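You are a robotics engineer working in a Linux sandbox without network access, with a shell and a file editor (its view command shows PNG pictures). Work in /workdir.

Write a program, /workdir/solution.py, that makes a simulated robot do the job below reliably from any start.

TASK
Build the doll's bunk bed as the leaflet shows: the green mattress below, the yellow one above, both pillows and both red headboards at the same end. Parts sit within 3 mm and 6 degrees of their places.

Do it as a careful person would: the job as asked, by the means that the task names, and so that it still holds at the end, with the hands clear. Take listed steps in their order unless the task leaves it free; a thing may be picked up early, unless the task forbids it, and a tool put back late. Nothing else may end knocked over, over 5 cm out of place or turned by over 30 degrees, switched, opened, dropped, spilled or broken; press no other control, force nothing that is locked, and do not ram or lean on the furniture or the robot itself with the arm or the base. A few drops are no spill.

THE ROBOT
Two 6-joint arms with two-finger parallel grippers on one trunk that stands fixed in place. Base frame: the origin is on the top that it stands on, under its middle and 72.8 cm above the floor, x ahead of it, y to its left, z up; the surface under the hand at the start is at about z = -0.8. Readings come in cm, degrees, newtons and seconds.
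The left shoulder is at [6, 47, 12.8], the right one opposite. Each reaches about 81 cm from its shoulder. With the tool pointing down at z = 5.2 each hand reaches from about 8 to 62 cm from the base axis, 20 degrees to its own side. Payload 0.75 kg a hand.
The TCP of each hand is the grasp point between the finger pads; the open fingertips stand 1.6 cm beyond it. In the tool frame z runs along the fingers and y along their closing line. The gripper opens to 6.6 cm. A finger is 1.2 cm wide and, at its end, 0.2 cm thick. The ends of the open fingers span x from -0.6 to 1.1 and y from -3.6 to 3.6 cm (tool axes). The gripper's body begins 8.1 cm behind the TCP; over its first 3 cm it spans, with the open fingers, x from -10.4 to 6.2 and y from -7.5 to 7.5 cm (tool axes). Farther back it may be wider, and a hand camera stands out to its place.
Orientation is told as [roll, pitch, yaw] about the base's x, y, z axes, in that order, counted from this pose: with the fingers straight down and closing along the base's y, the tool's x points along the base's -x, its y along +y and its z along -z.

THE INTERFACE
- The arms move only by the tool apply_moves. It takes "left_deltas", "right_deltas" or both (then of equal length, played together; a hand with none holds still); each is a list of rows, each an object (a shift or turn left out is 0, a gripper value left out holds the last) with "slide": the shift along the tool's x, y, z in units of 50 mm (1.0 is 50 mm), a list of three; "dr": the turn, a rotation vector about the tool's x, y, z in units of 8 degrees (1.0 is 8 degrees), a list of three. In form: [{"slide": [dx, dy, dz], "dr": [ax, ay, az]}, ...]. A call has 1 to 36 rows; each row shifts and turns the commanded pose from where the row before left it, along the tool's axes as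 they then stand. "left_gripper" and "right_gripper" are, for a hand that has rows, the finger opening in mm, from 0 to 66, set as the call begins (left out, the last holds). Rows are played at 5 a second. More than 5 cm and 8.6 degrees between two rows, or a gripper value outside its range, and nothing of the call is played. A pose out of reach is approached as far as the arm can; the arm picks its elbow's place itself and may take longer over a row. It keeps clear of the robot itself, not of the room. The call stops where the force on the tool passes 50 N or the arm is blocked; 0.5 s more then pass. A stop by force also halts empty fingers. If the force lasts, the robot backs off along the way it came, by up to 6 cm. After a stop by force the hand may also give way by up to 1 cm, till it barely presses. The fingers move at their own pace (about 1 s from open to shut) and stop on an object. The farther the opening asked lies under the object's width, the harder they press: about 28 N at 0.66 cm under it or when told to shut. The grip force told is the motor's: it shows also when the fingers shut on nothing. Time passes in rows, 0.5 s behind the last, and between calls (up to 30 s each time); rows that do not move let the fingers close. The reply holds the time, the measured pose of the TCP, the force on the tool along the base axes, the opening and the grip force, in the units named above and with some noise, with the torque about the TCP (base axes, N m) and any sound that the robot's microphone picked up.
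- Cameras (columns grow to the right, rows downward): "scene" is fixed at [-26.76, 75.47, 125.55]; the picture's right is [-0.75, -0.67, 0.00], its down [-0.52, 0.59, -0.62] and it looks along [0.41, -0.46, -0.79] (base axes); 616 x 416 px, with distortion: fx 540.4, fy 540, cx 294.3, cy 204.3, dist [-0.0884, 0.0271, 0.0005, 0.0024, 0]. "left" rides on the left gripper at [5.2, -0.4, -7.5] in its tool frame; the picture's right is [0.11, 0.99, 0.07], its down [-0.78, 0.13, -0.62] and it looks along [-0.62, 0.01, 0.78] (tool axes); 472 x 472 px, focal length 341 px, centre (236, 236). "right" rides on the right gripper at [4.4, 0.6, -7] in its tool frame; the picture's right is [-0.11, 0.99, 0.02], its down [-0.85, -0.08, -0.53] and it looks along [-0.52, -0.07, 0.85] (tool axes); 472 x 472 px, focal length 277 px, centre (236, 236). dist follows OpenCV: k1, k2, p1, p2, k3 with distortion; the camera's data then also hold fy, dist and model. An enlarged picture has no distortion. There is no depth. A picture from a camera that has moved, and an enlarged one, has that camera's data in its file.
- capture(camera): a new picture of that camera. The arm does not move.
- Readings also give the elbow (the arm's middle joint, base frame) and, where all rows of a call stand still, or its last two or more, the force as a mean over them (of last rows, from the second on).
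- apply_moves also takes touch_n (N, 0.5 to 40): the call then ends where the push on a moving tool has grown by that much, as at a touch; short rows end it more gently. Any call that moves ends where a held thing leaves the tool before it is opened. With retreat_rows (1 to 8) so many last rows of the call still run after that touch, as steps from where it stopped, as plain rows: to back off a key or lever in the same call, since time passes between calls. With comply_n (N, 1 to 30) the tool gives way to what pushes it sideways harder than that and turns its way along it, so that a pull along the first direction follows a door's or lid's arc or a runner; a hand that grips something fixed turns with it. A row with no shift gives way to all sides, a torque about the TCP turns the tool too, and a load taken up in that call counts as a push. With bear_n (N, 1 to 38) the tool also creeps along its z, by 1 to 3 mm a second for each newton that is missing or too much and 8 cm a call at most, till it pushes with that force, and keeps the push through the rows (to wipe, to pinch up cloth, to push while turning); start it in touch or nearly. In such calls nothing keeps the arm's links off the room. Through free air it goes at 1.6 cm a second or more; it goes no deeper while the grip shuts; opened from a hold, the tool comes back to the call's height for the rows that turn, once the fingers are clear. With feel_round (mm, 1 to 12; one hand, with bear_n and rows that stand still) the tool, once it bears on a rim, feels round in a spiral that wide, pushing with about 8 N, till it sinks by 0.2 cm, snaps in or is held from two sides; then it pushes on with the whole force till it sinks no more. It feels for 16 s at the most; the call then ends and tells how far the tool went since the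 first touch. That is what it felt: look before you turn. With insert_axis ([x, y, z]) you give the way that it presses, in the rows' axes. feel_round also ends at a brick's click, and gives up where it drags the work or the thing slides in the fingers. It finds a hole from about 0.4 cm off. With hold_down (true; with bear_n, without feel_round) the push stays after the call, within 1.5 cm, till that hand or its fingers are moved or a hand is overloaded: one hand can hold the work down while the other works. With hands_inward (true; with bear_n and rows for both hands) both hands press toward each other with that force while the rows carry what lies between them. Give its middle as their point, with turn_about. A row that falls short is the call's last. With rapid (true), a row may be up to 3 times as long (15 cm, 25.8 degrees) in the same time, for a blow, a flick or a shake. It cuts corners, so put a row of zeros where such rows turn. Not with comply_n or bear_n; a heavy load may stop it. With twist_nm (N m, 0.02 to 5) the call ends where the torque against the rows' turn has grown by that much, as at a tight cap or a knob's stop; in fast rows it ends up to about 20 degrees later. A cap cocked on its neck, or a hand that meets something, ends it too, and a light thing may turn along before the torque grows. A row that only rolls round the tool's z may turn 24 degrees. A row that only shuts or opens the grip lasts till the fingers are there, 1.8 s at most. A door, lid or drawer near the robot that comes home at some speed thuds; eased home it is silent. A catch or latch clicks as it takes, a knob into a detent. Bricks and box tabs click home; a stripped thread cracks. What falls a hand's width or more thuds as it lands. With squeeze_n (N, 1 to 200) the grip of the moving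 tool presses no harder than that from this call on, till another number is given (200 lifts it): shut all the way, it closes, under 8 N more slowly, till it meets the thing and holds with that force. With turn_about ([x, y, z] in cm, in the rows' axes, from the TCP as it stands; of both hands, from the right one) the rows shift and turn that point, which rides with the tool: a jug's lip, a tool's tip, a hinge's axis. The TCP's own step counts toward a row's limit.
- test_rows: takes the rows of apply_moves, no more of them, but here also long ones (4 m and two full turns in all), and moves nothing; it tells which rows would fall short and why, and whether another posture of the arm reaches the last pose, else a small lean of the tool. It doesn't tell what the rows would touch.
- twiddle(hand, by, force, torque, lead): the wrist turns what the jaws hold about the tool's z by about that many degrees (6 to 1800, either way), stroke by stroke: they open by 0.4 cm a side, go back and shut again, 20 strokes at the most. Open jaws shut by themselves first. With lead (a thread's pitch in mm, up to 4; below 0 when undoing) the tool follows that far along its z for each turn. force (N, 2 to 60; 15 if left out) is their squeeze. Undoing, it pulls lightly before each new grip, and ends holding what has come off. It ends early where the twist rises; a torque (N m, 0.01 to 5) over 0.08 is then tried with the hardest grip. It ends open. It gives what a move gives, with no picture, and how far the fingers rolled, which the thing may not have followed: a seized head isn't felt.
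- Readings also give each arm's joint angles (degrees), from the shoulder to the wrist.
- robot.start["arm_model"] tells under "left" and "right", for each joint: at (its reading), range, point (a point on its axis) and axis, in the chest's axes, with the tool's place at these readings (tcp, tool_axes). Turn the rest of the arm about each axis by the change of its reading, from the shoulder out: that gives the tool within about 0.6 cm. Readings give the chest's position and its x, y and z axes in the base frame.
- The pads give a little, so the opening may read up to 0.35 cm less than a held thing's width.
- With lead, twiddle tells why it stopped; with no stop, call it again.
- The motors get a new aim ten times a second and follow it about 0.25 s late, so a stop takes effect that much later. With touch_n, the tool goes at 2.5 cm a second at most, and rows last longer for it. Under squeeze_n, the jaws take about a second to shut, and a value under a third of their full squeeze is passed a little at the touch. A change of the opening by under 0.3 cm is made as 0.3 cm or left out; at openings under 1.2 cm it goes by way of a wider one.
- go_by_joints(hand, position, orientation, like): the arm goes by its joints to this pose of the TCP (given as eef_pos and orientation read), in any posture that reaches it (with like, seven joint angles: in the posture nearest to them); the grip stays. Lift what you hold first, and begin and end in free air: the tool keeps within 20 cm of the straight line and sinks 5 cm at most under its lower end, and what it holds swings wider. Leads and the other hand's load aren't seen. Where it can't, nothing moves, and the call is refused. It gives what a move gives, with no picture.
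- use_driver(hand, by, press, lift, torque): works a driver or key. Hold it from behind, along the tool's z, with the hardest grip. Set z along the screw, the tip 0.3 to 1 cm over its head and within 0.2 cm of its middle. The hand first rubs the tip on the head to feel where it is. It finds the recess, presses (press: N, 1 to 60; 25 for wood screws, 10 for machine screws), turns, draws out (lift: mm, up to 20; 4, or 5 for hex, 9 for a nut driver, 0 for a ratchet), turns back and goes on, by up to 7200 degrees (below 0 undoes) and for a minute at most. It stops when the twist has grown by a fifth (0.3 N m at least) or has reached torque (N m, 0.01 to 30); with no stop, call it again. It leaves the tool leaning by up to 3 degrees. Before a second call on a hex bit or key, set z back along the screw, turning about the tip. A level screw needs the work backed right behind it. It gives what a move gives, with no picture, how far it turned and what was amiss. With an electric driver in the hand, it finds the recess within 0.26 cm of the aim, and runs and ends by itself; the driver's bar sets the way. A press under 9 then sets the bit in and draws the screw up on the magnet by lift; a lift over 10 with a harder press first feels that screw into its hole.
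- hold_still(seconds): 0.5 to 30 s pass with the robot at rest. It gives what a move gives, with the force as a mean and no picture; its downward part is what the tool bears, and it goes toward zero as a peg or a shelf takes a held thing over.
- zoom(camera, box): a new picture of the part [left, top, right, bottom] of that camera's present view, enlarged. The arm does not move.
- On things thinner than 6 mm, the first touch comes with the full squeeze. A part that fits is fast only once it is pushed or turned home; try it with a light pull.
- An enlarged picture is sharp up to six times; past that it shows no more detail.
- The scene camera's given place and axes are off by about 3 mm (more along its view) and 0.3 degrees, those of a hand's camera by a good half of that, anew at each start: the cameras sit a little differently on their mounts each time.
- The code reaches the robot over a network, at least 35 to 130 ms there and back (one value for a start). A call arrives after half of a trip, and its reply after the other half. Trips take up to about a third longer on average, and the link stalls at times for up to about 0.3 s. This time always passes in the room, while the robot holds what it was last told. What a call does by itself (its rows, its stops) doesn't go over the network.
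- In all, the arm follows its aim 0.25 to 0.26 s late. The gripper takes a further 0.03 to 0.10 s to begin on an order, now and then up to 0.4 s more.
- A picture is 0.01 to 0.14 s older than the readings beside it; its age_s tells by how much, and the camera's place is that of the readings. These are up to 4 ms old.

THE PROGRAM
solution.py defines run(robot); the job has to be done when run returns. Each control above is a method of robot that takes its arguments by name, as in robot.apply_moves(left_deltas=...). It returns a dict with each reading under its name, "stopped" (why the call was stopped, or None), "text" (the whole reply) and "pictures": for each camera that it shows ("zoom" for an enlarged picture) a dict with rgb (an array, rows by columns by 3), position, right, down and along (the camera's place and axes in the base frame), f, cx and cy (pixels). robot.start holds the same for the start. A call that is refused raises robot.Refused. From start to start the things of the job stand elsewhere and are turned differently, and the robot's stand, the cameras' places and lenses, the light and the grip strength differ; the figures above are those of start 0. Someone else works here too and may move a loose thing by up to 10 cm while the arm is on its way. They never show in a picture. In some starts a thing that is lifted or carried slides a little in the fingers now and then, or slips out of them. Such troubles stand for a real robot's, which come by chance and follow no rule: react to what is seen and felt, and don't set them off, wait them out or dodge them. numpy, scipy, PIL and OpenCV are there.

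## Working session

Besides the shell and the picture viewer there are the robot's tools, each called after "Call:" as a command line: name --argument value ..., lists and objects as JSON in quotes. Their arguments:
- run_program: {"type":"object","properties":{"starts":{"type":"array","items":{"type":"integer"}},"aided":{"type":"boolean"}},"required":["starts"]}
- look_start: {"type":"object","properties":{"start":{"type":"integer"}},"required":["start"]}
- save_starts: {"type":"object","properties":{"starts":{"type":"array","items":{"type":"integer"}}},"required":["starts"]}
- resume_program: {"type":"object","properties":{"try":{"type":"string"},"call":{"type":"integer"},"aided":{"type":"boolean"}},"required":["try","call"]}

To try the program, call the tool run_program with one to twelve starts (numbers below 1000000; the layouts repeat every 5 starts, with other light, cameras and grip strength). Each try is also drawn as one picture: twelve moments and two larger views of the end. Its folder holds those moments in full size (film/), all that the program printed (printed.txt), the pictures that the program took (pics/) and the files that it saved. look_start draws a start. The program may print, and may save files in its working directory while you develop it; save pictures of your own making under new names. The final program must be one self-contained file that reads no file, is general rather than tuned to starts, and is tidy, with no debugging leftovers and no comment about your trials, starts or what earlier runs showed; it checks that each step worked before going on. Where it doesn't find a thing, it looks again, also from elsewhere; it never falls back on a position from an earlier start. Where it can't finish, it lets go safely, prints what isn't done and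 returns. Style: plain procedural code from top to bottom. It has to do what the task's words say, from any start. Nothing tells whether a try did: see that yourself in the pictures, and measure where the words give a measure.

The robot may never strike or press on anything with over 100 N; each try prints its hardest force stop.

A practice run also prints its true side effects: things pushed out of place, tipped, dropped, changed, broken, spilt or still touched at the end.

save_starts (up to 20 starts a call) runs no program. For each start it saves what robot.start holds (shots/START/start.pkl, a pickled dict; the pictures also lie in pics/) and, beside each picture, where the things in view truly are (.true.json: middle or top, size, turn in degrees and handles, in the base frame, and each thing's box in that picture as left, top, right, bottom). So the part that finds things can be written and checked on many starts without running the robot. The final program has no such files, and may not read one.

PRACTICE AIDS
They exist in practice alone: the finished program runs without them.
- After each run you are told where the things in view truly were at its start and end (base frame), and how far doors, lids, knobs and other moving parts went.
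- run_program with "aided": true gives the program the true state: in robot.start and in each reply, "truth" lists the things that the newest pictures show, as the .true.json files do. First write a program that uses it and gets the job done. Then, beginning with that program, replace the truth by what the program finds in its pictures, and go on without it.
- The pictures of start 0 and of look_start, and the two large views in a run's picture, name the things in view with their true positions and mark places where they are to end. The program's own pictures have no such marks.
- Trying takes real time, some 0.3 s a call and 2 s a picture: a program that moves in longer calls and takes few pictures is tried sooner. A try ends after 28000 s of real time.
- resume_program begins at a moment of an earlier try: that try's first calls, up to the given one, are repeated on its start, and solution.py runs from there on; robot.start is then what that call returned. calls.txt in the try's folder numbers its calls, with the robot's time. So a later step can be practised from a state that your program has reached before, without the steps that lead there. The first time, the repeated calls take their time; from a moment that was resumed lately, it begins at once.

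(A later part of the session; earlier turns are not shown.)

```bash
cd /workdir && cat src/c_vision.py src/d_1_space.py
```

```text
# ---------------------------------------------------------------- seeing


def camera_pose(shot):
    u, _, vt = np.linalg.svd(np.column_stack([shot['right'], shot['down'], shot['along']]))
    return pose(u @ vt, shot['position'])


def make_picture(shot, camera, covers=()):
    """A picture with its camera's true pose; covers are the (shape, pose) pairs that may hide things,
    full_tint is the share of a thing that has to be of the right colour."""
    rgb = cv2.GaussianBlur(shot['rgb'].astype(np.float32), (0, 0), 0.9)
    grey = rgb.mean(2)
    tone = np.dstack([grey, 0.8 * (rgb[..., 0] - rgb[..., 2]), 1.6 * (rgb[..., 1] - grey)])
    return {'rgb': rgb, 'tone': tone, 'camera': camera, 'f': shot['f'], 'covers': list(covers), 'full_tint': 0.85,
            'centre': np.array([shot['cx'], shot['cy']]) - 0.5, 'size': np.array(grey.shape[::-1])}


def project(picture, points):
    seen = (points - picture['camera'][:3, 3]) @ picture['camera'][:3, :3]
    return seen[..., :2] / np.maximum(seen[..., 2:], 1e-3) * picture['f'] + picture['centre']


def pixels_per_cm(picture, points):
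    return picture['f'] / np.median(norm(points - picture['camera'][:3, 3], axis=1))


def in_frame(picture, pixels):
    return ((pixels > 3) & (pixels < picture['size'] - 4)).all(-1)


def colour_match(colour, rgb):
    """From 0 to 1: how well these pixels can be of that colour."""
    red, green, blue = np.moveaxis(np.log(rgb + 6), -1, 0)
    redness, warmth, greenness = red - green, red - blue, green - (red + blue) / 2
    margins = {'wood': (warmth - 0.36, redness + 0.05, 0.8 - redness, green - blue - 0.12),
               'yellow': (redness + warmth / 2 - 0.17, warmth - 0.34, 0.45 - redness, greenness - 0.03),
               'green': (0.14 - redness - warmth / 2, greenness - 0.05, green - blue + 0.02),
               'red': (redness - 0.45, -greenness - 0.1),
               'white': (0.45 - warmth, warmth + 0.24, 0.12 - greenness, green - 3.9)}[colour]
    return np.clip(0.5 + np.min(margins, 0) / 0.08, 0, 1)


def hidden_by(shape, eye, points):
    """Which points the shape hides from the eye, all in the shape's frame."""
    ways = eye - points + 1e-9
    boxes, slack = shape['boxes'], 0.6 * shape['boxes'][:, 6:] + 0.01
    a = (boxes[:, 0:6:2] + slack - points[:, None]) / ways[:, None]
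    b = (boxes[:, 1:6:2] - slack - points[:, None]) / ways[:, None]
    enter, leave = np.minimum(a, b).max(2), np.maximum(a, b).min(2)
    hidden = ((leave > enter) & (leave > 0) & (enter < 1)).any(1)
    for x, y, radius, z0, z1 in shape['rods']:
        off, flat = points[:, :2] - (x, y), (ways[:, :2] ** 2).sum(1)
        nearest = -(off * ways[:, :2]).sum(1) / flat
        half = np.sqrt(np.maximum(nearest ** 2 - ((off ** 2).sum(1) - (radius - 0.02) ** 2) / flat, 0))
        a, b = (z0 + 0.01 - points[:, 2]) / ways[:, 2], (z1 - 0.01 - points[:, 2]) / ways[:, 2]
        enter, leave = np.maximum(nearest - half, np.minimum(a, b)), np.minimum(nearest + half, np.maximum(a, b))
        hidden |= (leave > enter) & (leave > 0) & (enter < 1)
    return hidden


def visible(picture, points, covers):
    shown = in_frame(picture, project(picture, points))
    for shape, T in covers + picture['covers']:
        back = inv(T)
        shown[shown] = ~hidden_by(shape, carry(back, picture['camera'][:3, 3]), carry(back, points[shown]))
    return shown


def outline(shape, eye):
    """The edges that face the eye, a row for each point: place, direction, and 1 if on the silhouette."""
    core, way, a, b = (shape['edges'][:, i:i + 3] for i in (0, 3, 6, 9))
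    view, rounding = unit(eye - core), shape['edges'][:, 12:]
    facing = np.array([(a * view).sum(1), (b * view).sum(1)])
    crease = facing.min(0) > 0
    way = way * np.sign((np.cross(way, view) * (a + b)).sum(1))[:, None]
    out = unit(np.where(crease[:, None], a + b, np.cross(way, view)))
    keep = np.where(crease, (facing.min(0) > 0.12) & (rounding[:, 0] < 0.2), facing.max(0) > 0)
    rows = [np.c_[core + out * rounding, way, ~crease][keep]]
    rings = [hole for hole in shape['holes'] if unit(eye - hole[:3])[2] > 0.25]
    for x, y, radius, z0, z1 in shape['rods']:
        towards = eye[:2] - (x, y)
        graze = np.degrees(np.arccos(min(1, radius / norm(towards))))
        for sign in (-1, 1):
            flank = (x, y) + radius * turn(0, 0, heading(towards) + sign * graze)[:2, 0]
            rows.append([(*flank, z, 0, 0, sign, 1) for z in spaced(z0 + 0.1, z1 - 0.1, 0.18)])
        if radius > 0.5:
            rings += [np.array([x, y, z, radius]) for z in (z0, z1)]
    return np.vstack(rows + [np.c_[ring[:3] + RING * ring[3], RING_WAY, np.zeros(len(RING))] for ring in rings])


def seen_edges(shape, T, picture, covers, every=1):
    """The edge points that the picture should show: places, pixels, outward normals, silhouette flags."""
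    rows = outline(shape, carry(inv(T), picture['camera'][:3, 3]))[::every]
    rows = rows[visible(picture, carry(T, rows[:, :3]), [(shape, T)] + covers)]
    points = carry(T, rows[:, :3])
    pixels = project(picture, points)
    along = unit(project(picture, carry(T, rows[:, :3] + 0.01 * rows[:, 3:6])) - pixels)
    return points, pixels, along[:, ::-1] * (-1, 1), rows[:, 6] > 0


def rarity(normals):
    """Weights that make the short sides of an outline count nearly as much as the long ones."""
    direction = np.round(heading(normals.T) / 22.5).astype(int) % 16
    count = np.bincount(direction, minlength=16)
    return 1 / np.sqrt(count + np.roll(count, 1) + np.roll(count, -1) + 4)[direction]


def nearby_edges(picture, pixels, normals, reach):
    """The three strongest edges along each normal: their offsets in pixels and their strengths."""
    line = pixels[:, None] + normals[:, None] * np.arange(-reach - 1, reach + 2)[:, None]
    profile = np.mean([cv2.remap(picture['tone'], (line + side * normals[:, None, ::-1] * (-1, 1)).astype(np.float32),
                                 None, cv2.INTER_LINEAR, borderMode=cv2.BORDER_REPLICATE)
                       for side in (-2.7, -0.9, 0.9, 2.7)], 0)
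    slope = norm(profile[:, 2:] - profile[:, :-2], axis=2) / 2
    middle = slope[:, 1:-1]
    peaks = middle * ((middle >= slope[:, :-2]) & (middle > slope[:, 2:]) & (middle > 2))
    best, row = np.argsort(-peaks, 1)[:, :3], np.arange(len(pixels))[:, None]
    a, b, c = (slope[row, best + i] for i in range(3))
    offsets = best + 1 - reach + np.clip(0.5 * (a - c) / np.minimum(a - 2 * b + c, -1e-6), -0.5, 0.5)
    return offsets, peaks[row, best]


def agreement(shape, T, pictures, covers):
    """From 0 to 1: how well the pictures show the shape's edges and colours at this pose."""
    hits, weights, matches = [0], [1.0], {}
    for picture in pictures:
        points, pixels, normals, rim = seen_edges(shape, T, picture, covers)
        if len(points) <= 5:
            continue
        slack = max(1.0, shape['slack'] * pixels_per_cm(picture, points))
        offsets, strengths = nearby_edges(picture, pixels, normals, int(2 * slack) + 2)
        clear = np.clip((strengths - 1.5) / np.where(rim, 4, 1.5)[:, None], 0, 1)
        clear *= np.minimum(2.5 * strengths / (strengths[:, :1] + 1e-9), 1)
        hits.extend((clear * (np.abs(offsets) < slack)).max(1))
        weights.extend(rarity(normals) * np.where(rim, 1, 0.4))
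        spots = carry(T, shape['spots'])
        shown = visible(picture, spots, [(shape, T)] + covers)
        u, v = project(picture, spots[shown]).round().astype(int).T
        for colour in set(shape['colours'][shown]):
            rgb = picture['rgb'][v, u][shape['colours'][shown] == colour]
            matches.setdefault(colour, []).extend(colour_match(colour, rgb))
    shares = [np.sqrt(len(match)) for match in matches.values()]
    tint = np.dot(shares, [np.mean(match) for match in matches.values()]) / (sum(shares) + 1e-9)
    return np.average(hits, weights=weights) * min(tint / pictures[0]['full_tint'], 1)


def fit(shape, guess, pictures, spread, reach=0.5, covers=(), about=None):
    """Fits a shape's edges to pictures, from up to `reach` off. `spread` tells how far the guess may be wrong
    along and round the axes of `about`. Gives the pose and its agreement with the pictures."""
    about = shift(*carry(guess, shape['middle'])) if about is None else about
    six, stiffness, covers, T = np.zeros(6), 1 / np.square(spread), list(covers), guess
    for reach in [r for r in (reach, 0.6 * reach, 0.35 * reach) if r > 0.1] + [0.1, 0.08]:
        sightings = []
        for picture in pictures:
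            points, pixels, normals, rim = seen_edges(shape, T, picture, covers)
            if len(points) > 5:
                span = max(4, int(reach * pixels_per_cm(picture, points)))
                offsets, strengths = nearby_edges(picture, pixels, normals, span)
                weights = np.minimum(strengths / 8, 1) * np.sqrt(strengths / (strengths[:, :1] + 1e-9))
                sightings.append((picture, carry(inv(T), points), pixels, normals, span, offsets,
                                  weights * np.where(rim, 1, 0.4)[:, None]))
        for width in (0.6, 0.45, 0.3, 0.2):
            hessian, pull = np.diag(stiffness), -stiffness * six
            for picture, own, pixels, normals, span, offsets, weights in sightings:
                points, sigma = carry(T, own), max(0.8, span * width)
                misses = offsets - ((project(picture, points) - pixels) * normals).sum(1)[:, None]
                likely = weights * np.exp(-0.5 * (misses / sigma) ** 2)
                seen = carry(inv(picture['camera']), points)
                slope = np.c_[normals, -(normals * seen[:, :2]).sum(1) / seen[:, 2]] * picture['f'] / seen[:, 2:]
                slope = slope @ picture['camera'][:3, :3].T @ about[:3, :3]
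                J = np.c_[slope, np.radians(np.cross(carry(inv(about), points) - six[:3], slope))]
                weighted = J.T * (0.3 * likely.max(1) / sigma ** 2)
                hessian = hessian + weighted @ J
                pull = pull + weighted @ misses[np.arange(len(own)), likely.argmax(1)]
            six = six + np.linalg.solve(hessian, pull)
            T = about @ from_six(six) @ inv(about) @ guess
    return T, agreement(shape, T, pictures, covers)


def search_maps(picture):
    """Maps of the nearness of edges, one for each of eight directions."""
    if 'maps' not in picture:
        dx, dy = (cv2.Sobel(picture['tone'], -1, i, 1 - i, scale=1 / 8) for i in (1, 0))
        maps = []
        for c, s, _ in RING[:8]:
            strength = np.clip((norm(c * dx + s * dy, axis=2) - 1.3 * norm(c * dy - s * dx, axis=2) - 2) / 6, 0, 1)
            maps.append(cv2.GaussianBlur(cv2.dilate(strength.astype(np.float32), np.ones((5, 5))), (0, 0), 1.3))
        picture['maps'] = {'edges': np.array(maps)}
        for colour in ('wood', 'yellow', 'green', 'red', 'white'):
            picture['maps'][colour] = cv2.blur(colour_match(colour, picture['rgb']), (3, 3))
    return picture['maps']


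def sweep(shape, T, picture, shifts):
    """Roughly how well the shape at T matches the picture after each of these shifts."""
    maps = search_maps(picture)

    def look_up(points, aside=0):
        pixels = project(picture, points + shifts[:, None]) + aside
        pixels = np.clip(pixels, 0, picture['size'] - 1).round().astype(int)
        return pixels[..., 1], pixels[..., 0]

    points, _, normals, rim = seen_edges(shape, T, picture, [], 1 + len(shape['edges']) // 250)
    points, normals = points[rim], normals[rim]
    every = 1 + len(shape['spots']) // 150
    spots, colours = carry(T, shape['spots'][::every]), shape['colours'][::every]
    shown = visible(picture, spots, [(shape, T)])
    if len(points) < 20 or shown.sum() < 8:
        return np.zeros(len(shifts))
    direction = np.round(heading(normals.T) / 22.5).astype(int) % 8
    aside, main = 0.25 * pixels_per_cm(picture, points) * normals, maps[shape['colours'][0]]
    contrast = main[look_up(points, -aside)] - main[look_up(points, aside)]
    edges = np.average(0.6 * maps['edges'][(direction, *look_up(points))] + 0.4 * contrast, 1, rarity(normals))
    patches = [maps[colour][look_up(spots[shown & (colours == colour)])] for colour in set(colours[shown])]
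    return edges * np.average([patch.mean(1) for patch in patches], 0, [np.sqrt(patch.shape[1]) for patch in patches])


def apart(T, other, lever):
    """How far two poses are apart; a turn counts as its way at the end of this lever."""
    return norm((T - other)[:3, 3]) + lever * norm((T - other)[:3, :3], axis=0).max()


def best_apart(scored, count, gap, lever):
    """The best of these (score, pose) pairs, none of them closer than `gap` to a better one."""
    chosen = []
    for score, T in sorted(scored, key=lambda pair: -pair[0]):
        if len(chosen) < count and all(apart(T, other, lever) > gap for _, other in chosen):
            chosen.append((score, T))
    return chosen


def candidates(shape, stances, picture, middle, radius, allowed=lambda T: True):
    """Likely poses of a shape within `radius` of a place; stances are its poses over the origin."""
    steps = spaced(-3, 3, 0.4)
    shifts = np.array([(x, y, 0) for x in steps for y in steps])
    tiles = 6 * np.arange(-np.ceil(radius / 6 - 0.5), np.ceil(radius / 6 - 0.5) + 1)
    main_colour, scored = search_maps(picture)[shape['colours'][0]], []
    for x, y in product(middle[0] + tiles, middle[1] + tiles):
        poses = [shift(x, y, 0) @ stance for stance in stances]
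        areas = [cv2.contourArea(cv2.convexHull(np.float32(project(picture, carry(T, shape['spots']))))) for T in poses]
        for T, area in zip(poses, areas):
            pixels = project(picture, carry(T, shape['spots'][::len(shape['spots']) // 20]) + shifts[::4, None])
            u, v = np.moveaxis(np.clip(pixels, 0, picture['size'] - 1).astype(int), -1, 0)
            if (main_colour[v, u] * in_frame(picture, pixels)).mean(1).max() > 0.45:
                # Seen edge-on, a shape also matches a mere piece of the real thing.
                scores = sweep(shape, T, picture, shifts) * (area / max(areas)) ** 0.25
                for _ in range(2):
                    best = scores.argmax()
                    scored.append((scores[best], shift(*shifts[best]) @ T))
                    scores = scores * (norm(shifts - shifts[best], axis=1) > 1.5)
    return best_apart([(score, T) for score, T in scored if score > 0.22 and allowed(T)], 20, 1.0, 0.8)


def best_fit(shape, guesses, pictures, *settings):
    return max((fit(shape, guess, pictures, *settings) for guess in guesses), key=lambda pair: pair[1])


# ---------------------------------------------------------------- room to move in

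DOWN = turn(0, 180, 0)
TALLEST, HOLDERS = 16.0, 1.8
PAD, TIP = 0.25, 1.6
FINGER_CUTS = (0, 0.6, 1.3, 2.1, 3, 4, 4.9, 9.7)


def finger_shape(opening):
    """The fingers and their rail as stacked boxes in the tool frame."""
    boxes = []
    for near, far in zip(FINGER_CUTS, FINGER_CUTS[1:]):
        back = 0.2 * near + 0.8 * far
        half, thick = min(0.6 + 0.34 * back, 2.9), min(0.2 + 0.39 * back, 2.9)
        boxes += [(PAD - half, PAD + half, y, y + thick, TIP - far, TIP - near, 0)
                  for y in (opening / 2, -opening / 2 - thick)]
    return {'boxes': np.array(boxes + [(-2.5, 2.5, -7.5, 7.5, -10.6, -8.1, 0)]), 'rods': ()}


def hand_boxes(opening):
    """The fingers, the camera, the bracket opposite it and the wrist."""
    return np.vstack([finger_shape(opening)['boxes'], (2.5, 6.8, -2, 2, -9, -5.7, 0),
                      (-10.5, -2.5, -3, 3, -14.5, -9, 0), (-4, 4, -4, 4, -23, -10.6, 0)])


def box_corners(boxes):
    return np.array([corner for box in boxes for corner in product(box[0:2], box[2:4], box[4:6])])


def room_left(points, floor):
    """Distance of points from the floor, the robot's trunk and what stands behind the board."""
    x, y, z = points.T
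    return min((z - floor).min(), (np.hypot(x, y) - 7).min(), (46 + 0.6 * z - x).min())


def free_aloft(arm, tool):
    points = carry(tool, box_corners(hand_boxes(6.6)))
    return joint_room(arm, tool) > 2 and room_left(points, TALLEST) > 2


def viewpoint(arm, target, distance, yaw, lean=0.0, side=0.0):
    """The tool pose that shows a target clear of the fingers, from `lean` off the vertical towards `side`."""
    mount = camera_mount(arm)
    tips = carry(inv(mount), (0.6, 0, 1.6))
    sight = mount[:3, :3] @ unit(np.array([tips[0] / tips[2], 0.6 * tips[1] / tips[2] - 0.2 * arm['pixels'] / arm['f'], 1]))
    axis = np.cross(sight, (0, 0, 1))
    R = turn(0, 0, side) @ turn(0, lean, 0) @ turn(0, 0, yaw - side) @ DOWN
    R = (R @ turn(*unit(axis) * np.degrees(np.arcsin(norm(axis)))))[:3, :3]
    return pose(R, target - R @ (distance * sight + mount[:3, 3]))


def snap(job, arm, points=()):
    """A picture from a hand's camera, enlarged round those of these points that it can see."""
    side, width, points = arm['side'], arm['pixels'], np.reshape(points, (-1, 3))
    fingers = [(finger_shape(each['opening']), tool_pose(each)) for each in job['arms'].values()]
    view = {'camera': tool_pose(arm) @ camera_mount(arm), 'f': arm['f'], 'centre': width / 2, 'size': width,
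            'covers': fingers}
    pixels = project(view, points[visible(view, points, [])])
    if len(pixels) < 2:
        shot = job['robot'].capture(camera=side)['pictures'][side]
    else:
        half = int(np.clip(0.53 * np.ptp(pixels, axis=0).max() + 12, width / 10, width / 2))
        u, v = np.clip((pixels.min(0) + pixels.max(0)) / 2, half, width - half).astype(int).tolist()
        shot = job['robot'].zoom(camera=side, box=[u - half, v - half, u + half, v + half])['pictures']['zoom']
    arm['q'] = inverse(side, camera_pose(shot) @ inv(arm['mount']))
    return make_picture(shot, tool_pose(arm) @ camera_mount(arm), fingers)


def other_arm(job, arm):
    return job['arms']['left' if arm['side'] == 'right' else 'right']


def spots_of(job, thing):
    return carry(thing['pose'], job['shapes'][thing['kind']]['spots'])


def obstacles(job, but=None):
    return np.vstack([carry(thing['pose'], job['shapes'][thing['kind']]['hull'])
                      for thing in job['things'] if thing is not but])


def gap(points, boxes, T):
    """The least distance of these points from boxes at pose T, 3 cm at most."""
    points = carry(inv(T), points)
    near = ((points > boxes[:, 0:6:2].min(0) - 3) & (points < boxes[:, 1:6:2].max(0) + 3)).all(1)
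    return box_distances(boxes, points[near]).min(initial=3)


def within_reach(arm, tool):
    """The pose drawn in towards the shoulder as far as the arm needs."""
    inward = unit((SHOULDER[arm['side']] - tool[:3, 3]) * (1, 1, 0))
    for distance in np.arange(0, 12, 0.5):
        if joint_room(arm, shift(*distance * inward) @ tool) > 1:
            return shift(*distance * inward) @ tool
    return tool


def route(job, arm, goal, held):
    """The stops of the lowest way to a pose that is clear for the tool and the part that it holds."""
    side, start, other = arm['side'], tool_pose(arm), other_arm(job, arm)
    points = np.vstack([obstacles(job, held), carry(tool_pose(other), box_corners(hand_boxes(other['opening'])))])
    bodies = [(hand_boxes(arm['opening']), np.eye(4))]
    if held:
        bodies.append((job['shapes'][held['kind']]['bounds'], inv(held['grip'])))

    def clearance(tool):
        return min(min(gap(points, boxes, tool @ T),
                       room_left(carry(tool @ T, box_corners(boxes)), job['board'] + HOLDERS)) for boxes, T in bodies)

    def shortfall(stops):
        """By how much the way comes closer to anything than its ends make necessary."""
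        worst = 0
        for a, b in zip(stops, stops[1:]):
            qa, qb = joints_for(arm, a), joints_for(arm, b)
            count = int(max(norm(b[:3, 3] - a[:3, 3]) / 1.5, np.abs(qb - qa).max() / 8)) + 1
            for share in np.arange(1, count + 1) / count:
                tool = true_tool(side, arm['errors'], inverse(side, between(side, qa, qb, share)))
                wanted = min([1.2] + [room - 0.15 + 0.2 * norm(tool[:2, 3] - end[:2, 3]) for end, room in ends])
                worst = max(worst, wanted - clearance(tool), -0.3 * (joint_room(arm, tool) + 2))
                if worst > best[0]:
                    return worst
        return worst

    ends, best = [(end, clearance(end)) for end in (start, goal)], (np.inf, [goal])
    halfway = between(side, arm['q'], joints_for(arm, goal), 0.5)
    for extra, corner in product((0, 1.5, 3, 5, 7, 10, 13, 16), (None, (start, goal), (goal, start))):
        height = max(start[2, 3], goal[2, 3]) + extra
        stops = [within_reach(arm, raised(end, height - end[2, 3])) for end in (start, goal)]
        if corner:
            stops.insert(1, within_reach(arm, pose(halfway[:3, :3], (corner[0][0, 3], corner[1][1, 3], height))))
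        short = shortfall([start] + stops + [goal])
        if short < best[0]:
            best = (short, [stop for stop in stops if min(norm((stop - end)[:3, 3]) for end, _ in ends) > 0.3] + [goal])
        if short <= 0:
            break
    return best[1]


def width_of(job, thing):
    return KINDS[thing['kind']]['width'] * job['size']


def soft(thing):
    return KINDS[thing['kind']] is MATTRESS


def holds(job, arm, thing):
    return arm['squeeze'] > 0.8 and -0.2 < width_of(job, thing) - arm['opening'] < (0.6 if soft(thing) else 0.32)


def travel(job, arm, goal, held=None):
    """Takes the tool to a pose. A mere twitch of a soft part in the fingers doesn't end the trip."""
    for _ in range(4):
        if move(job, arm, *route(job, arm, goal, held), pace=2.5 if held else 4):
            return True
        if 'left the tool' not in job['stop'] or held and not holds(job, arm, held):
            break
    return False


def watch_pose(job, arm):
    """Where an arm waits on its own side while it watches the bed, as far to the front as there is room."""
    for side in np.sign(SHOULDER[arm['side']][1]) * np.arange(142, 100, -8):
        view = viewpoint(arm, job['bed'][:3, 3] + (0, 0, 5), 38, side + 180, 55, side)
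        if free_aloft(arm, view):
            break
    return view


def park(job, arm):
    sign = np.sign(SHOULDER[arm['side']][1])
    move(job, arm, shift(24, 36 * sign, 28) @ turn(0, 0, -40 * sign) @ DOWN, pace=4)
```

```bash
cd /workdir && cat src/d_2_calib.py src/d_3_find.py
```

```text
# ---------------------------------------------------------------- learning the arms' errors

LANDMARKS = np.array([(x, y, 0) for x, y in CORNERS] + [(0, 0, -0.8), (8.2, 0, 1.4)])


def solve_errors(job, sightings):
    """Both arms' errors, the parts' size and the lower frame's place, from all views of that frame."""
    def misses(x):
        marks = carry(shift(*x[:3]) @ turn(0, 0, x[3]), LANDMARKS * x[4])
        errors, rows = dict(zip(job['arms'], x[5:].reshape(2, -1) * ERROR_SPREAD)), []
        for side, q, seen in sightings:
            camera = true_tool(side, errors[side], q) @ job['arms'][side]['mount'] @ from_six(errors[side][14:])
            expected = carry(inv(camera), marks)
            rows.append((expected / expected[:, 2:] - seen / seen[:, 2:])[:, :2].ravel() / 0.0006)
        return np.array(rows)

    def residuals(x, trust):
        return np.r_[(misses(x) * trust).ravel(), x[5:], x[2] - 3.3, (x[4] - 0.97) / 0.04]

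    bed, trust = job['bed'], 1.0
    x = np.r_[bed[:3, 3], heading(bed[:, 0]), job['size'],
              np.ravel([arm['errors'] / ERROR_SPREAD for arm in job['arms'].values()])]
    for allowed in (100, 30, 8, 3, 2, 2):
        now = residuals(x, trust)
        slopes = np.array([residuals(x + step, trust) - now for step in 1e-5 * np.eye(len(x))]) / 1e-5
        change = np.linalg.lstsq(slopes.T, -now, rcond=None)[0]
        x = x + change
        spread = np.sqrt((misses(x) ** 2).mean(1))
        if spread.max() < 2 and np.abs(change).max() < 0.05:
            break
        trust = 1 / (1 + (spread[:, None] / allowed) ** 2)
    job['bed'], job['size'] = shift(*x[:3]) @ turn(0, 0, x[3]), x[4]
    for arm, errors in zip(job['arms'].values(), x[5:].reshape(2, -1) * ERROR_SPREAD):
        arm['errors'] = errors
    return spread


def sight_lower_frame(job, arm, shape, picture, middle, radius, yaws):
    """The lower frame's pose in one picture, or None."""
    stances = [shift(0, 0, middle[2]) @ turn(0, 0, yaw) for yaw in yaws]
    fits = [fit(shape, T, [picture], (2, 2, 3, 6, 6, 6), 0.9) for _, T in candidates(shape, stances, picture, middle, radius)[:6]]
    T, score = max(fits, key=lambda pair: pair[1], default=(None, 0))
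    if score > 0.4:
        T, score = fit(shape, T, [picture], (2, 2, 3, 6, 6, 6), 0.3)
    return T if score > 0.65 else None


def calibration_views(job, arm, count):
    """Tool poses that show the lower frame, in postures as unlike each other as can be."""
    views = [viewpoint(arm, job['bed'][:3, 3], *view) for view in
             product((27, 33), range(-180, 180, 30), (8, 20, 35), range(0, 360, 45))]
    views = [view for view in views if free_aloft(arm, view) and joint_room(arm, view) > 8
             and view[1, 3] * np.sign(SHOULDER[arm['side']][1]) > -6]
    joints = np.array([joints_for(arm, view) for view in views]).reshape(-1, 6)
    spots = joints / (15, 15, 25, 40, 30, 60)
    chosen = [int(norm(spots - spots.mean(0), axis=1).argmin())] if views else []
    while 0 < len(chosen) < min(count, len(views)):
        chosen.append(int(norm(spots[:, None] - spots[chosen], axis=2).min(1).argmax()))
    return [joints[i] for i in sorted(chosen, key=lambda i: joints[i, 5])]


def calibrate(job, arms):
    """Shows the lower frame to each hand in many postures. False if it can't be seen well enough."""
    size, sightings = 0.97, []
    job['size'], job['bed'], shape = size, shift(25, 0, 3.3), make_shapes(size)['lower frame']
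    for arm in arms:
        arm['errors'] = np.zeros(len(ERROR_SPREAD))
        park(job, arm)
    for arm in arms:
        sign = np.sign(SHOULDER[arm['side']][1])
        for middle in [job['bed'][:3, 3]] + [np.array([x, y, 3]) for y in (0, 10, -10) for x in (25, 19, 33)]:
            view = viewpoint(arm, middle, 34, -15 * sign, 15, 90 * sign)
            if free_aloft(arm, view) and move(job, arm, view, pace=4):
                bed = sight_lower_frame(job, arm, shape, snap(job, arm), middle, 9, range(0, 360, 6))
                if bed is not None and (not sightings or apart(bed, job['bed'], 10) < 14):
                    break
        else:
            return False
        if not sightings:
            job['bed'] = bed
        postures = [joints_for(arm, watch_pose(job, arm))] + calibration_views(job, arm, 8)
        while True:
            if bed is not None:
                seen = carry(inv(tool_pose(arm) @ camera_mount(arm)) @ bed, LANDMARKS * size)
                sightings.append((arm['side'], arm['q'], seen))
                misses = solve_errors(job, sightings)
            if not postures:
                break
            move(job, arm, true_tool(arm['side'], arm['errors'], postures.pop()), pace=4)
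            picture = snap(job, arm, carry(job['bed'], 1.25 * shape['spots']))
            bed = sight_lower_frame(job, arm, shape, picture, job['bed'][:3, 3], 3,
                                    heading(job['bed'][:, 0]) + np.arange(-6, 7, 3))
        good = sum(miss < 4 for miss, sighting in zip(misses, sightings) if sighting[0] == arm['side'])
        if good < 6 or np.abs(arm['errors'] / ERROR_SPREAD).max() > 5:
            return False
    job['shapes'], job['board'] = make_shapes(job['size']), job['bed'][2, 3] - 3.2 * job['size']
    job['things'] = [{'kind': 'lower frame', 'pose': job['bed'], 'seated': True}]
    return True


def start_job(robot):
    job = {'robot': robot, 'arms': {}, 'lost': []}
    for side in SHOULDER:
        shot = robot.start['pictures'][side]
        job['arms'][side] = {'side': side, 'bias': np.zeros(3), 'f': shot['f'],
                             'pixels': len(shot['rgb']), 'mount': inv(read_pose(robot.start, side)) @ camera_pose(shot)}
    take_readings(job, robot.start)
    for arm in job['arms'].values():
        arm['aim'] = resting_aim(arm)
    return job


# ---------------------------------------------------------------- finding the parts

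# Places to look at, from the bed; and ways of looking: (yaw, lean, side), mirrored for the right arm.
BOARD_PLACES = [(-4, -22), (10, -22), (-4, 22), (10, 22)]
MORE_PLACES = [(x, y * sign) for sign in (-1, 1) for x in (10, -5) for y in (33, 10)]
LOOKS = [(0, 12, 180), (-35, 22, 110), (-20, 20, 20), (0, 12, 90)]


def stances(job, kind, floors):
    """The poses over the origin in which a part may be met: as laid out, or fallen on one of these floors."""
    shape, poses = job['shapes'][kind], []
    ways = [*product([job['board']], KINDS[kind]['stands']), *product(floors, KINDS[kind]['lies'])]
    for floor, (about_x, about_y, height) in dict.fromkeys(ways):
        stance = shift(0, 0, floor + height * job['size']) @ turn(about_x, about_y, 0)
        stance = shift(*-carry(stance, shape['middle'])[:2], 0) @ stance
        reach = norm(carry(stance, shape['spots'])[:, :2], axis=1).max()
        period = 360 if len(KINDS[kind]['same']) == 1 else 180
        poses += [turn(0, 0, yaw) @ stance for yaw in (spaced(0, period, 45 / reach) if reach > 1 else [0])]
    return poses


def covers_for(job, thing):
    """What may hide a thing: the other things near it, and its holder if it stands on the board."""
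    covers = [(job['shapes'][other['kind']], other['pose']) for other in job['things']
              if other is not thing and norm((other['pose'] - thing['pose'])[:2, 3]) < 20]
    depth = KINDS[thing['kind']]['holder'] * job['size']
    if depth and abs(thing['pose'][2, 2]) > 0.9:
        covers.append(({'boxes': np.array([(-99, 99, -99, 99, -1, depth, 0)]), 'rods': ()}, shift(0, 0, job['board'])))
    return covers


def plausible(job, thing, picture, share):
    """Whether this share of a supposed thing is in view, neither behind a known thing nor just a piece of one."""
    spots, colour = spots_of(job, thing), job['shapes'][thing['kind']]['colours'][0]
    known = [(job['shapes'][other['kind']], other['pose']) for other in job['things']]
    alike = [(shape, T) for shape, T in known if shape['colours'][0] == colour]
    beyond = spots + 12 * unit(spots - picture['camera'][:3, 3])
    return (visible(picture, spots, known) & visible(picture, beyond, alike)).mean() > share


def fit_loose(job, thing, guesses, picture, may_tilt):
    """Fits a loose thing as it should rest and, if that won't do, also tilted or propped up."""
    shape, covers = job['shapes'][thing['kind']], covers_for(job, thing)
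    T, score = best_fit(shape, guesses, [picture], (0.8, 0.8, 0.15, 2, 2, 8), 0.5, covers)
    if may_tilt and score < 0.75:
        middle = carry(T, shape['middle'])
        nearer = unit(picture['camera'][:3, 3] - middle)
        tilted = [shift(*middle + rise * nearer) @ turn(*tilt) @ shift(*-middle) @ T
                  for rise in (0, 1) for tilt in [(0, 0, 0), *20 * RING[::2]]]
        propped, better = best_fit(shape, tilted, [picture], (1, 1, 1.5, 15, 15, 10), 0.7, covers)
        if better > max(score + 0.08, 0.72) and carry(propped, shape['spots'])[:, 2].min() > job['board'] - 0.6:
            return propped, better
    return T, score


def spot(job, arm, kind, picture, middle, floors):
    """Adds the missing things of a kind that the picture shows near a place and a closer look confirms."""
    shape, rough, share = job['shapes'][kind], [], 0.85 if floors else 0.65
    for _, guess in candidates(shape, stances(job, kind, floors), picture, middle, 15,
                               lambda T: plausible(job, {'kind': kind, 'pose': T}, picture, share)):
        covers = covers_for(job, {'kind': kind, 'pose': guess})
        rough.append(fit(shape, guess, [picture], (1, 1, 0.1, 1, 1, 10), 0.6, covers)[::-1])
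    for score, guess in best_apart(rough, missing(job, kind) + 3, 2.5, 0):
        thing = {'kind': kind, 'pose': guess, 'seated': False}
        if missing(job, kind) and score > 0.4 and plausible(job, thing, picture, share):
            rivals = best_apart([pair for pair in rough if apart(pair[1], guess, 0) <= 2.5], 4, 0.6, 0.8)
            guesses = [shift(*step) @ T for _, T in rivals for step in [(0, 0, 0), *0.3 * RING[::4]]]
            close = snap(job, arm, np.vstack([carry(T, shape['spots']) for T in guesses]))
            thing['pose'], score = fit_loose(job, thing, guesses, close, bool(floors))
            if score > 0.7 and plausible(job, thing, picture, share):
                job['things'].append(thing)


def missing(job, kind):
    return sum(step[0] == kind for step in STEPS) - sum(thing['kind'] == kind for thing in job['things'])


def forget(job, thing):
    job['things'] = [other for other in job['things'] if other is not thing]
    job['lost'] = [tuple((thing['pose'] - job['bed'])[:2, 3])]


def stand_by(job, arm):
    goal = watch_pose(job, arm)
    return apart(tool_pose(arm), goal, 0) < 2 or travel(job, arm, goal)


def floors_near(job, middle):
    """The heights of what a part may have fallen on near a place."""
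    tops = [thing['pose'][2, 3] + (1.9 if soft(thing) else 0) for thing in job['things']
            if (soft(thing) or 'frame' in thing['kind']) and norm(thing['pose'][:2, 3] - middle[:2]) < 12]
    return [job['board']] + tops


def survey(job, kinds, places, looks, fallen):
    """Looks at these places in these ways, till no part of these kinds is missing."""
    for first, (x, y) in product(looks, places):
        if not any(missing(job, kind) for kind in kinds):
            return
        middle = np.array([job['bed'][0, 3] + x, job['bed'][1, 3] + y, job['board'] + 2])
        arm, sign = (job['arms']['left'], 1) if y > 0 else (job['arms']['right'], -1)
        views = [viewpoint(arm, middle, distance, yaw * sign, lean, side * sign)
                 for yaw, lean, side in LOOKS[first:] + LOOKS for distance in (36, 32)]
        views = [view for view in views if free_aloft(arm, view)]
        if views and stand_by(job, other_arm(job, arm)) and travel(job, arm, views[0]):
            open_wide(job, arm)
            picture = snap(job, arm)
            for kind in kinds:
                if missing(job, kind):
                    spot(job, arm, kind, picture, middle, floors_near(job, middle) if fallen else [])


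def search(job, kind):
    """Looks for missing parts of a kind: first where one was lost, then ever more widely."""
    survey(job, [kind], job['lost'], (0, 1), True)
    survey(job, [kind], BOARD_PLACES + MORE_PLACES, (0,), True)
    survey(job, [kind], job['lost'] + BOARD_PLACES, (2, 1), True)
```

```bash
cd /workdir && cat src/d_4_work.py
```

```text
# ---------------------------------------------------------------- picking up

APPROACH = 3.5


def frame_of(job, kind):
    return next(thing for thing in job['things'] if thing['kind'] == kind)


def seat_of(job, step):
    return frame_of(job, step[1])['pose'] @ shift(*np.multiply(step[2], job['size']))


def awkwardness(job, arm, tool, opening, points):
    """How near a tool pose is to the arm's limits and to other things; infinite if it won't do."""
    joints = min(joint_room(arm, tool), joint_room(arm, raised(tool, APPROACH))) if tool[2, 2] < -0.3 else 0
    if joints < 1:
        return np.inf
    boxes = hand_boxes(opening)
    tips, rest = boxes[boxes[:, 5] > -2], boxes[boxes[:, 5] <= -2]
    at_tips = min(gap(points, tips, tool), room_left(carry(tool, box_corners(tips)), job['board'] - 0.3))
    at_rest = min(gap(points, rest, tool), room_left(carry(tool, box_corners(rest)), job['board']))
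    if at_tips < -0.3 or at_rest < 0:
        return np.inf
    return max(0, 1 - joints / 12) + 2 * max(0, 0.5 - at_tips) + max(0, 1.5 - at_rest)


def off_the_ground(job, thing, tool):
    """The tool drawn back till its tips are clear of what the thing rests on."""
    half = width_of(job, thing) / 2 + 0.5
    tips = carry(tool, list(product((PAD - 0.6, PAD + 0.6), (-half, half), [TIP])))
    too_low = max(spots_of(job, thing)[:, 2].min(), job['board']) + 0.05 - tips[:, 2].min()
    return tool @ shift(0, 0, max(too_low, 0) / min(tool[2, 2], -0.3))


def plan_grip(job, thing, seat):
    """The easiest way to hold a thing both where it is and in its seat:
    (cost, arm, its turn as it lies, tool pose in the part, its turn in the seat)."""
    def to_take(tool):
        shallow = off_the_ground(job, thing, tool)
        lost = apart(tool, shallow, 0)
        return lost + awkwardness(job, arm, shallow, min(width + 1.6, 6.6), points) if lost < kind['bite'] + 0.3 else np.inf

    def to_seat(tool):
        return awkwardness(job, arm, tool, width + 0.5, points)

    def options(T, effort):
        tools = [(same, T @ same @ grip) for same in kind['same']]
        rated = [(effort(tool), same, tool) for same, tool in tools if tool[2, 2] < -0.3]
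        return [(cost, same, joints_for(arm, tool)) for cost, same, tool in rated if cost < np.inf]

    kind, points, width, plans = KINDS[thing['kind']], obstacles(job, thing), width_of(job, thing), []
    for arm, (point, yaw), lean in product(job['arms'].values(), kind['grips'], range(-65, 66, 5)):
        grip = (shift(*np.multiply(point, job['size'])) @ turn(0, 0, yaw) @ DOWN @ turn(0, lean, 0)
                @ shift(-PAD, 0, kind['bite'] - TIP))
        cost, takes = abs(lean + 5) / 25 + max(0, lean - 5, -25 - lean) / 10, options(thing['pose'], to_take)
        for take, put in product(takes, takes and options(seat, to_seat)):
            twist = abs(take[2][5] - put[2][5]) + abs(take[2][3]) + abs(put[2][3]) + abs(put[2][5]) / 4
            plans.append((cost + take[0] + put[0] + twist / 200, arm, take[1], grip, put[1]))
    return min(plans, key=lambda plan: plan[0], default=None)


def look_closely(job, arm, thing):
    """Updates a loose thing's pose from the hand's camera, or forgets it. True if it is about where it was."""
    before = thing['pose']
    T, score = fit_loose(job, thing, [before], snap(job, arm, spots_of(job, thing)), True)
    if score < 0.6:
        forget(job, thing)
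        return False
    thing['pose'] = T
    return apart(T, before, 5) < 1.3


def widest_opening(job, arm, openings, but=None):
    """The first of these openings that the fingers have room for, or else the last."""
    points, tool = obstacles(job, but), tool_pose(arm)
    return next((opening for opening in openings if gap(points, hand_boxes(opening), tool) > 0.5), openings[-1])


def open_wide(job, arm):
    """Opens the fingers as far as there is room, so that they hide little from the camera."""
    opening = widest_opening(job, arm, (6.6, 5.5, 4.5, 3.5, 0))
    if opening > arm['opening'] + 0.4:
        set_grip(job, arm, opening)


def let_go(job, arm, thing):
    """Stops pressing, opens the fingers and draws them off a thing."""
    held = max(arm['opening'], width_of(job, thing))
    opening = widest_opening(job, arm, np.minimum(held + np.array([2.4, 1.8, 1.2, 0.7]), 6.6), thing)
    play(job, arm, [resting_aim(arm)], 1)
    set_grip(job, arm, opening)
    if arm['opening'] < opening - 0.2:
        set_grip(job, arm, arm['opening'] - 0.05)
    move(job, arm, within_reach(arm, tool_pose(arm) @ shift(0, 0, -APPROACH)), pace=1.2, free=False)
    open_wide(job, arm)


def pick_up(job, arm, thing, grip):
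    """True once the thing hangs in the fingers."""
    width = width_of(job, thing)
    if not travel(job, arm, thing['pose'] @ grip @ shift(0, 0, -APPROACH)):
        return False
    open_wide(job, arm)
    if not look_closely(job, arm, thing):
        return False
    goal = off_the_ground(job, thing, thing['pose'] @ grip)
    for allowed in (0.2, 0.25, 0.3, 0.4):
        move(job, arm, goal @ shift(0, 0, -2.5), opening=width + 1.6)
        move(job, arm, goal, pace=0.8, free=False)
        if apart(tool_pose(arm), goal, 0) < allowed:
            set_grip(job, arm, width - 0.25 if soft(thing) else 0)
            break
    if not holds(job, arm, thing):
        let_go(job, arm, thing)
        return False
    thing['grip'], thing['origin'] = inv(thing['pose']) @ tool_pose(arm), thing['pose']
    up = thing['pose'][:3, 2] if thing['pose'][2, 2] > 0.99 else np.array([0, 0, 1])
    move(job, arm, shift(*APPROACH * up) @ tool_pose(arm), pace=0.8)
    return holds(job, arm, thing)


def put_back(job, arm, thing):
    """Returns the held thing to where it was taken from."""
    thing['pose'] = thing['origin']
    if travel(job, arm, raised(thing['pose'] @ thing['grip'], APPROACH), thing):
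        move(job, arm, thing['pose'] @ thing['grip'], pace=0.6, free=False)
    let_go(job, arm, thing)


# ---------------------------------------------------------------- watching the bed


def built(job):
    return [thing for thing in job['things'] if thing['seated']]


def bed_spots(job):
    return np.vstack([spots_of(job, thing) for thing in built(job)])


def top_frame(job):
    """The highest frame of the bed so far, and its shape with the posts that stand."""
    frame = max((thing for thing in built(job) if 'frame' in thing['kind']), key=lambda thing: thing['pose'][2, 3])
    rods = [rod + (inv(frame['pose']) @ post['pose'])[[0, 1, 3, 2, 2], [3, 3, 0, 3, 3]]
            for post in built(job) if post['kind'] == 'post' for rod in job['shapes']['post']['rods']]
    return frame, dict(job['shapes'][frame['kind']], rods=np.reshape(rods, (-1, 5)))


def follow_bed(job, arm, closer=()):
    """Looks at the whole bed and takes over any shift of it; False if it isn't to be seen."""
    def refit(guess, pictures):
        change = guess @ inv(frame['pose'])
        covers = [(cover, change @ T) for cover, T in covers_for(job, frame)]
        return fit(shape, guess, pictures, (0.3, 0.3, 0.03, 0.15, 0.15, 1.5), 0.5, covers)

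    frame, shape = top_frame(job)
    T, score = refit(frame['pose'], [snap(job, arm, bed_spots(job)), *closer])
    if score < 0.55:
        picture, upright = snap(job, arm), shift(*-frame['pose'][:2, 3], 0) @ frame['pose']
        guesses = candidates(shape, [turn(0, 0, yaw) @ upright for yaw in range(-60, 61, 4)], picture, T[:3, 3], 12)
        rough = [refit(guess, [picture])[::-1] for _, guess in guesses + [(score, T)]]
        for _, guess in best_apart(rough, 3, 1, 5):
            close = snap(job, arm, carry(guess @ inv(frame['pose']), bed_spots(job)))
            T, score = max((T, score), refit(guess, [close]), key=lambda pair: pair[1])
    if score >= 0.55:
        change = shift(*T[:2, 3], frame['pose'][2, 3]) @ turn(0, 0, heading(T[:, 0])) @ inv(frame['pose'])
        job['bed'] = change @ job['bed']
        for thing in built(job):
            thing['pose'] = change @ thing['pose']
    return score >= 0.55


def two_views(job, arm, thing, step, afresh):
    """Pictures of a part and its seat from both hands, made to agree by the frame that both show; none if the bed
    isn't to be seen. What the hands disagree by is kept as the arm's bias, and is only sought widely `afresh`."""
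    (frame, shape), own, seat, around = top_frame(job), job['shapes'][thing['kind']], seat_of(job, step), bed_spots(job)
    around = around[box_distances(own['bounds'], carry(inv(seat), around)).min(1) < 4]
    near, far = (snap(job, each, np.vstack([spots_of(job, thing), carry(seat, own['spots']), around]))
                 for each in (arm, other_arm(job, arm)))
    near['full_tint'] = 0.45
    if not follow_bed(job, other_arm(job, arm), [far]):
        return []
    covers, bias = covers_for(job, frame), shift(*arm['bias'])
    T, _ = fit(shape, frame['pose'], [far], (0.04, 0.04, 0.04, 0.2, 0.2, 0.2), 0.15, covers, seat)
    far['camera'] = frame['pose'] @ inv(T) @ far['camera']
    pictures, covers = [near, snap(job, arm, bed_spots(job))], [(cover, bias @ T) for cover, T in covers]
    fits = [fit(shape, bias @ frame['pose'] @ shift(x, 0, 0), pictures, (0.07, 0.07, 0.05, 0.15, 0.15, 0.3),
                0.3 if afresh else 0.18, covers, seat) for x in ((0, -0.25, 0.25, -0.5, 0.5) if afresh else (0,))]
    T, _ = max([(bias @ frame['pose'], 0.5), (fits[0][0], fits[0][1] + 0.08)] + fits, key=lambda pair: pair[1])
    change = frame['pose'] @ inv(T)
    arm['bias'] = (inv(change) @ seat - seat)[:3, 3]
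    near['camera'] = change @ near['camera']
    near['covers'] = [(fingers, change @ tool) for fingers, tool in near['covers']]
    return [near, far]


# ---------------------------------------------------------------- seating


def measure_grip(job, arm, thing, step, afresh=False):
    """Sees how the part sits in the fingers; False if it isn't to be seen in them."""
    thing['pose'] = tool_pose(arm) @ inv(thing['grip'])
    pictures = holds(job, arm, thing) and two_views(job, arm, thing, step, afresh)
    if not pictures:
        return False
    shape, covers, tool = job['shapes'][thing['kind']], covers_for(job, thing), tool_pose(arm)
    T, score = fit(shape, thing['pose'], pictures, (0.3, 0.15, 0.3, 1.5, 4, 1.5), 0.35, covers, tool)
    for enough, swings in ((0.68, (-8, 0, 8)), (0.55, (-32, -24, -16, 16, 24, 32))):
        if score < enough:
            slides = [tool @ shift(x, 0, z) @ turn(0, swing, 0) @ inv(thing['grip'])
                      for x, z, swing in product((-0.6, 0, 0.6), (-0.5, 0, 0.6), swings)]
            slid, better = best_fit(shape, [T] + slides, pictures, (0.5, 0.15, 0.5, 1.5, 8, 1.5), 0.5, covers, tool)
            T, score = (slid, better) if better > score + 0.05 else (T, score)
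    if score > 0.5:
        thing['pose'], thing['grip'] = T, inv(T) @ tool
        if soft(thing):
            thing['grip'][2, 3] = max(thing['grip'][2, 3], TIP + 1.3)
    return score > 0.5


def key_offsets(job, thing, seat, T):
    """Where the keys of a part at pose T are from their seated places."""
    keys = np.multiply(KINDS[thing['kind']]['keys'], job['size'])
    return carry(inv(seat) @ T, keys) - keys


def ease_in(job, arm, thing, seat):
    """Lines the held part up just over its seat and feels its way in; False if it got stuck."""
    def offsets(q):
        return key_offsets(job, thing, seat, true_tool(arm['side'], arm['errors'], q) @ inv(thing['grip']))

    def height():
        return offsets(arm['q'])[:, 2].mean()

    kind = KINDS[thing['kind']]
    gates, seated = np.multiply(kind['gates'], job['size']), seat @ thing['grip']
    for allowed in np.arange(0.6, 1.7, 0.1):
        move(job, arm, raised(seated, gates[0] + 2.2), raised(seated, gates[0] + 0.35), pace=1)
        aside = offsets(sunk(arm, height() - gates[0]))[:, :2]
        if not holds(job, arm, thing):
            return False
        if norm(aside / kind['play'], axis=1).max() < allowed:
            break
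    for gate in gates:
        for _ in range(2):
            sink(job, arm, max(height() - gate, 0) + (kind['probe'] or 0.5))
            if not kind['probe'] or height() < gate - 0.25:
                break
        else:
            return False
    move(job, arm, raised(seated, -0.25), pace=0.35, free=False)
    return True


def seat_part(job, arm, thing, step, same):
    """Carries the held part to its seat and lowers it in. True once it is in, still held."""
    def aimed_seat(aside=(0, 0, 0)):
        return seat_of(job, step) @ shift(*aside) @ same @ kind.get('slant', np.eye(4))

    def over_seat(height, ahead=0):
        return aimed_seat((0, ahead, kind['gates'][0] + height)) @ thing['grip']

    kind = KINDS[thing['kind']]
    if not follow_bed(job, other_arm(job, arm)):
        return False
    for attempt in range(24):
        if attempt % 6 == 0 and not (travel(job, arm, over_seat(2.5, kind.get('stand_off', 0)), thing)
                                     and measure_grip(job, arm, thing, step, afresh=True)):
            return False
        move(job, arm, over_seat(2.5), over_seat(0.7), pace=1)
        if not measure_grip(job, arm, thing, step):
            return False
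        dither = min(0.02 * attempt, 0.14) * turn(0, 0, 137 * attempt)[:3, 0] * (1, 0.5, 0)
        if ease_in(job, arm, thing, aimed_seat(dither)) and (
                soft(thing) or measure_grip(job, arm, thing, step)
                and key_offsets(job, thing, aimed_seat(), thing['pose'])[:, 2].max() < 0.5 * kind['gates'][-1]):
            return True
        move(job, arm, raised(tool_pose(arm), 1.5), pace=1, free=False)
    return False


def sits_right(job, arm, thing, step, same):
    """Whether a part that was let go is in its seat, by a second look if need be. One that is gone is forgotten."""
    shape, seen = job['shapes'][thing['kind']], False
    for _ in range(2):
        pictures, seat = two_views(job, arm, thing, step, True), seat_of(job, step) @ same
        if pictures:
            T, score = best_fit(shape, [thing['pose'], seat], pictures, (0.3, 0.3, 0.3, 2, 2, 2), 0.5,
                                covers_for(job, thing))
            if score > 0.5:
                thing['pose'], offsets, seen = T, key_offsets(job, thing, seat, T), True
                if norm(offsets.mean(0) / (0.3, 0.3, 0.22)) < 1 and offsets[:, 2].max() < (0.4 if soft(thing) else 0.25):
                    return True
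        move(job, arm, within_reach(arm, raised(tool_pose(arm), 4)))
        open_wide(job, arm)
    if not seen:
        forget(job, thing)
    return False


def try_step(job, step):
    """One go at a step of the leaflet."""
    def loose():
        return [thing for thing in job['things'] if thing['kind'] == step[0] and not thing['seated']]

    search(job, step[0])
    plans = [(plan, thing) for thing in loose() if (plan := plan_grip(job, thing, seat_of(job, step)))]
    if not plans:
        for thing in loose():
            forget(job, thing)
        return
    (_, arm, lying, grip, same), thing = min(plans, key=lambda pair: pair[0][0] - 9 * ('grip' in pair[1]))
    thing['pose'] = thing['pose'] @ lying
    if not stand_by(job, other_arm(job, arm)) or not pick_up(job, arm, thing, grip):
        return
    if seat_part(job, arm, thing, step, same):
        let_go(job, arm, thing)
        if sits_right(job, arm, thing, step, same):
            thing['seated'], thing['pose'] = step, seat_of(job, step)
    elif holds(job, arm, thing):
        put_back(job, arm, thing)
    else:
        thing['pose'] = tool_pose(arm) @ inv(thing['grip'])
        forget(job, thing)
        let_go(job, arm, thing)


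def steps_left(job):
    return [step for step in STEPS if not any(thing['seated'] == step for thing in job['things'])]


def run(robot):
    job = start_job(robot)
    arms = list(job['arms'].values())
    if not any(calibrate(job, order) for order in (arms, arms[::-1], arms)):
        print('Not done: the lower frame was not found, so nothing was built.')
        return
    survey(job, [kind for kind in KINDS if kind != 'lower frame'], BOARD_PLACES, (0, 1), False)
    tried = []
    while steps_left(job) and tried.count(steps_left(job)[0]) < 8:
        tried.append(steps_left(job)[0])
        try_step(job, tried[-1])
    for arm in arms:
        stand_by(job, arm)
    if steps_left(job):
        print('Not done:', ', '.join(step[0] for step in steps_left(job)))
```

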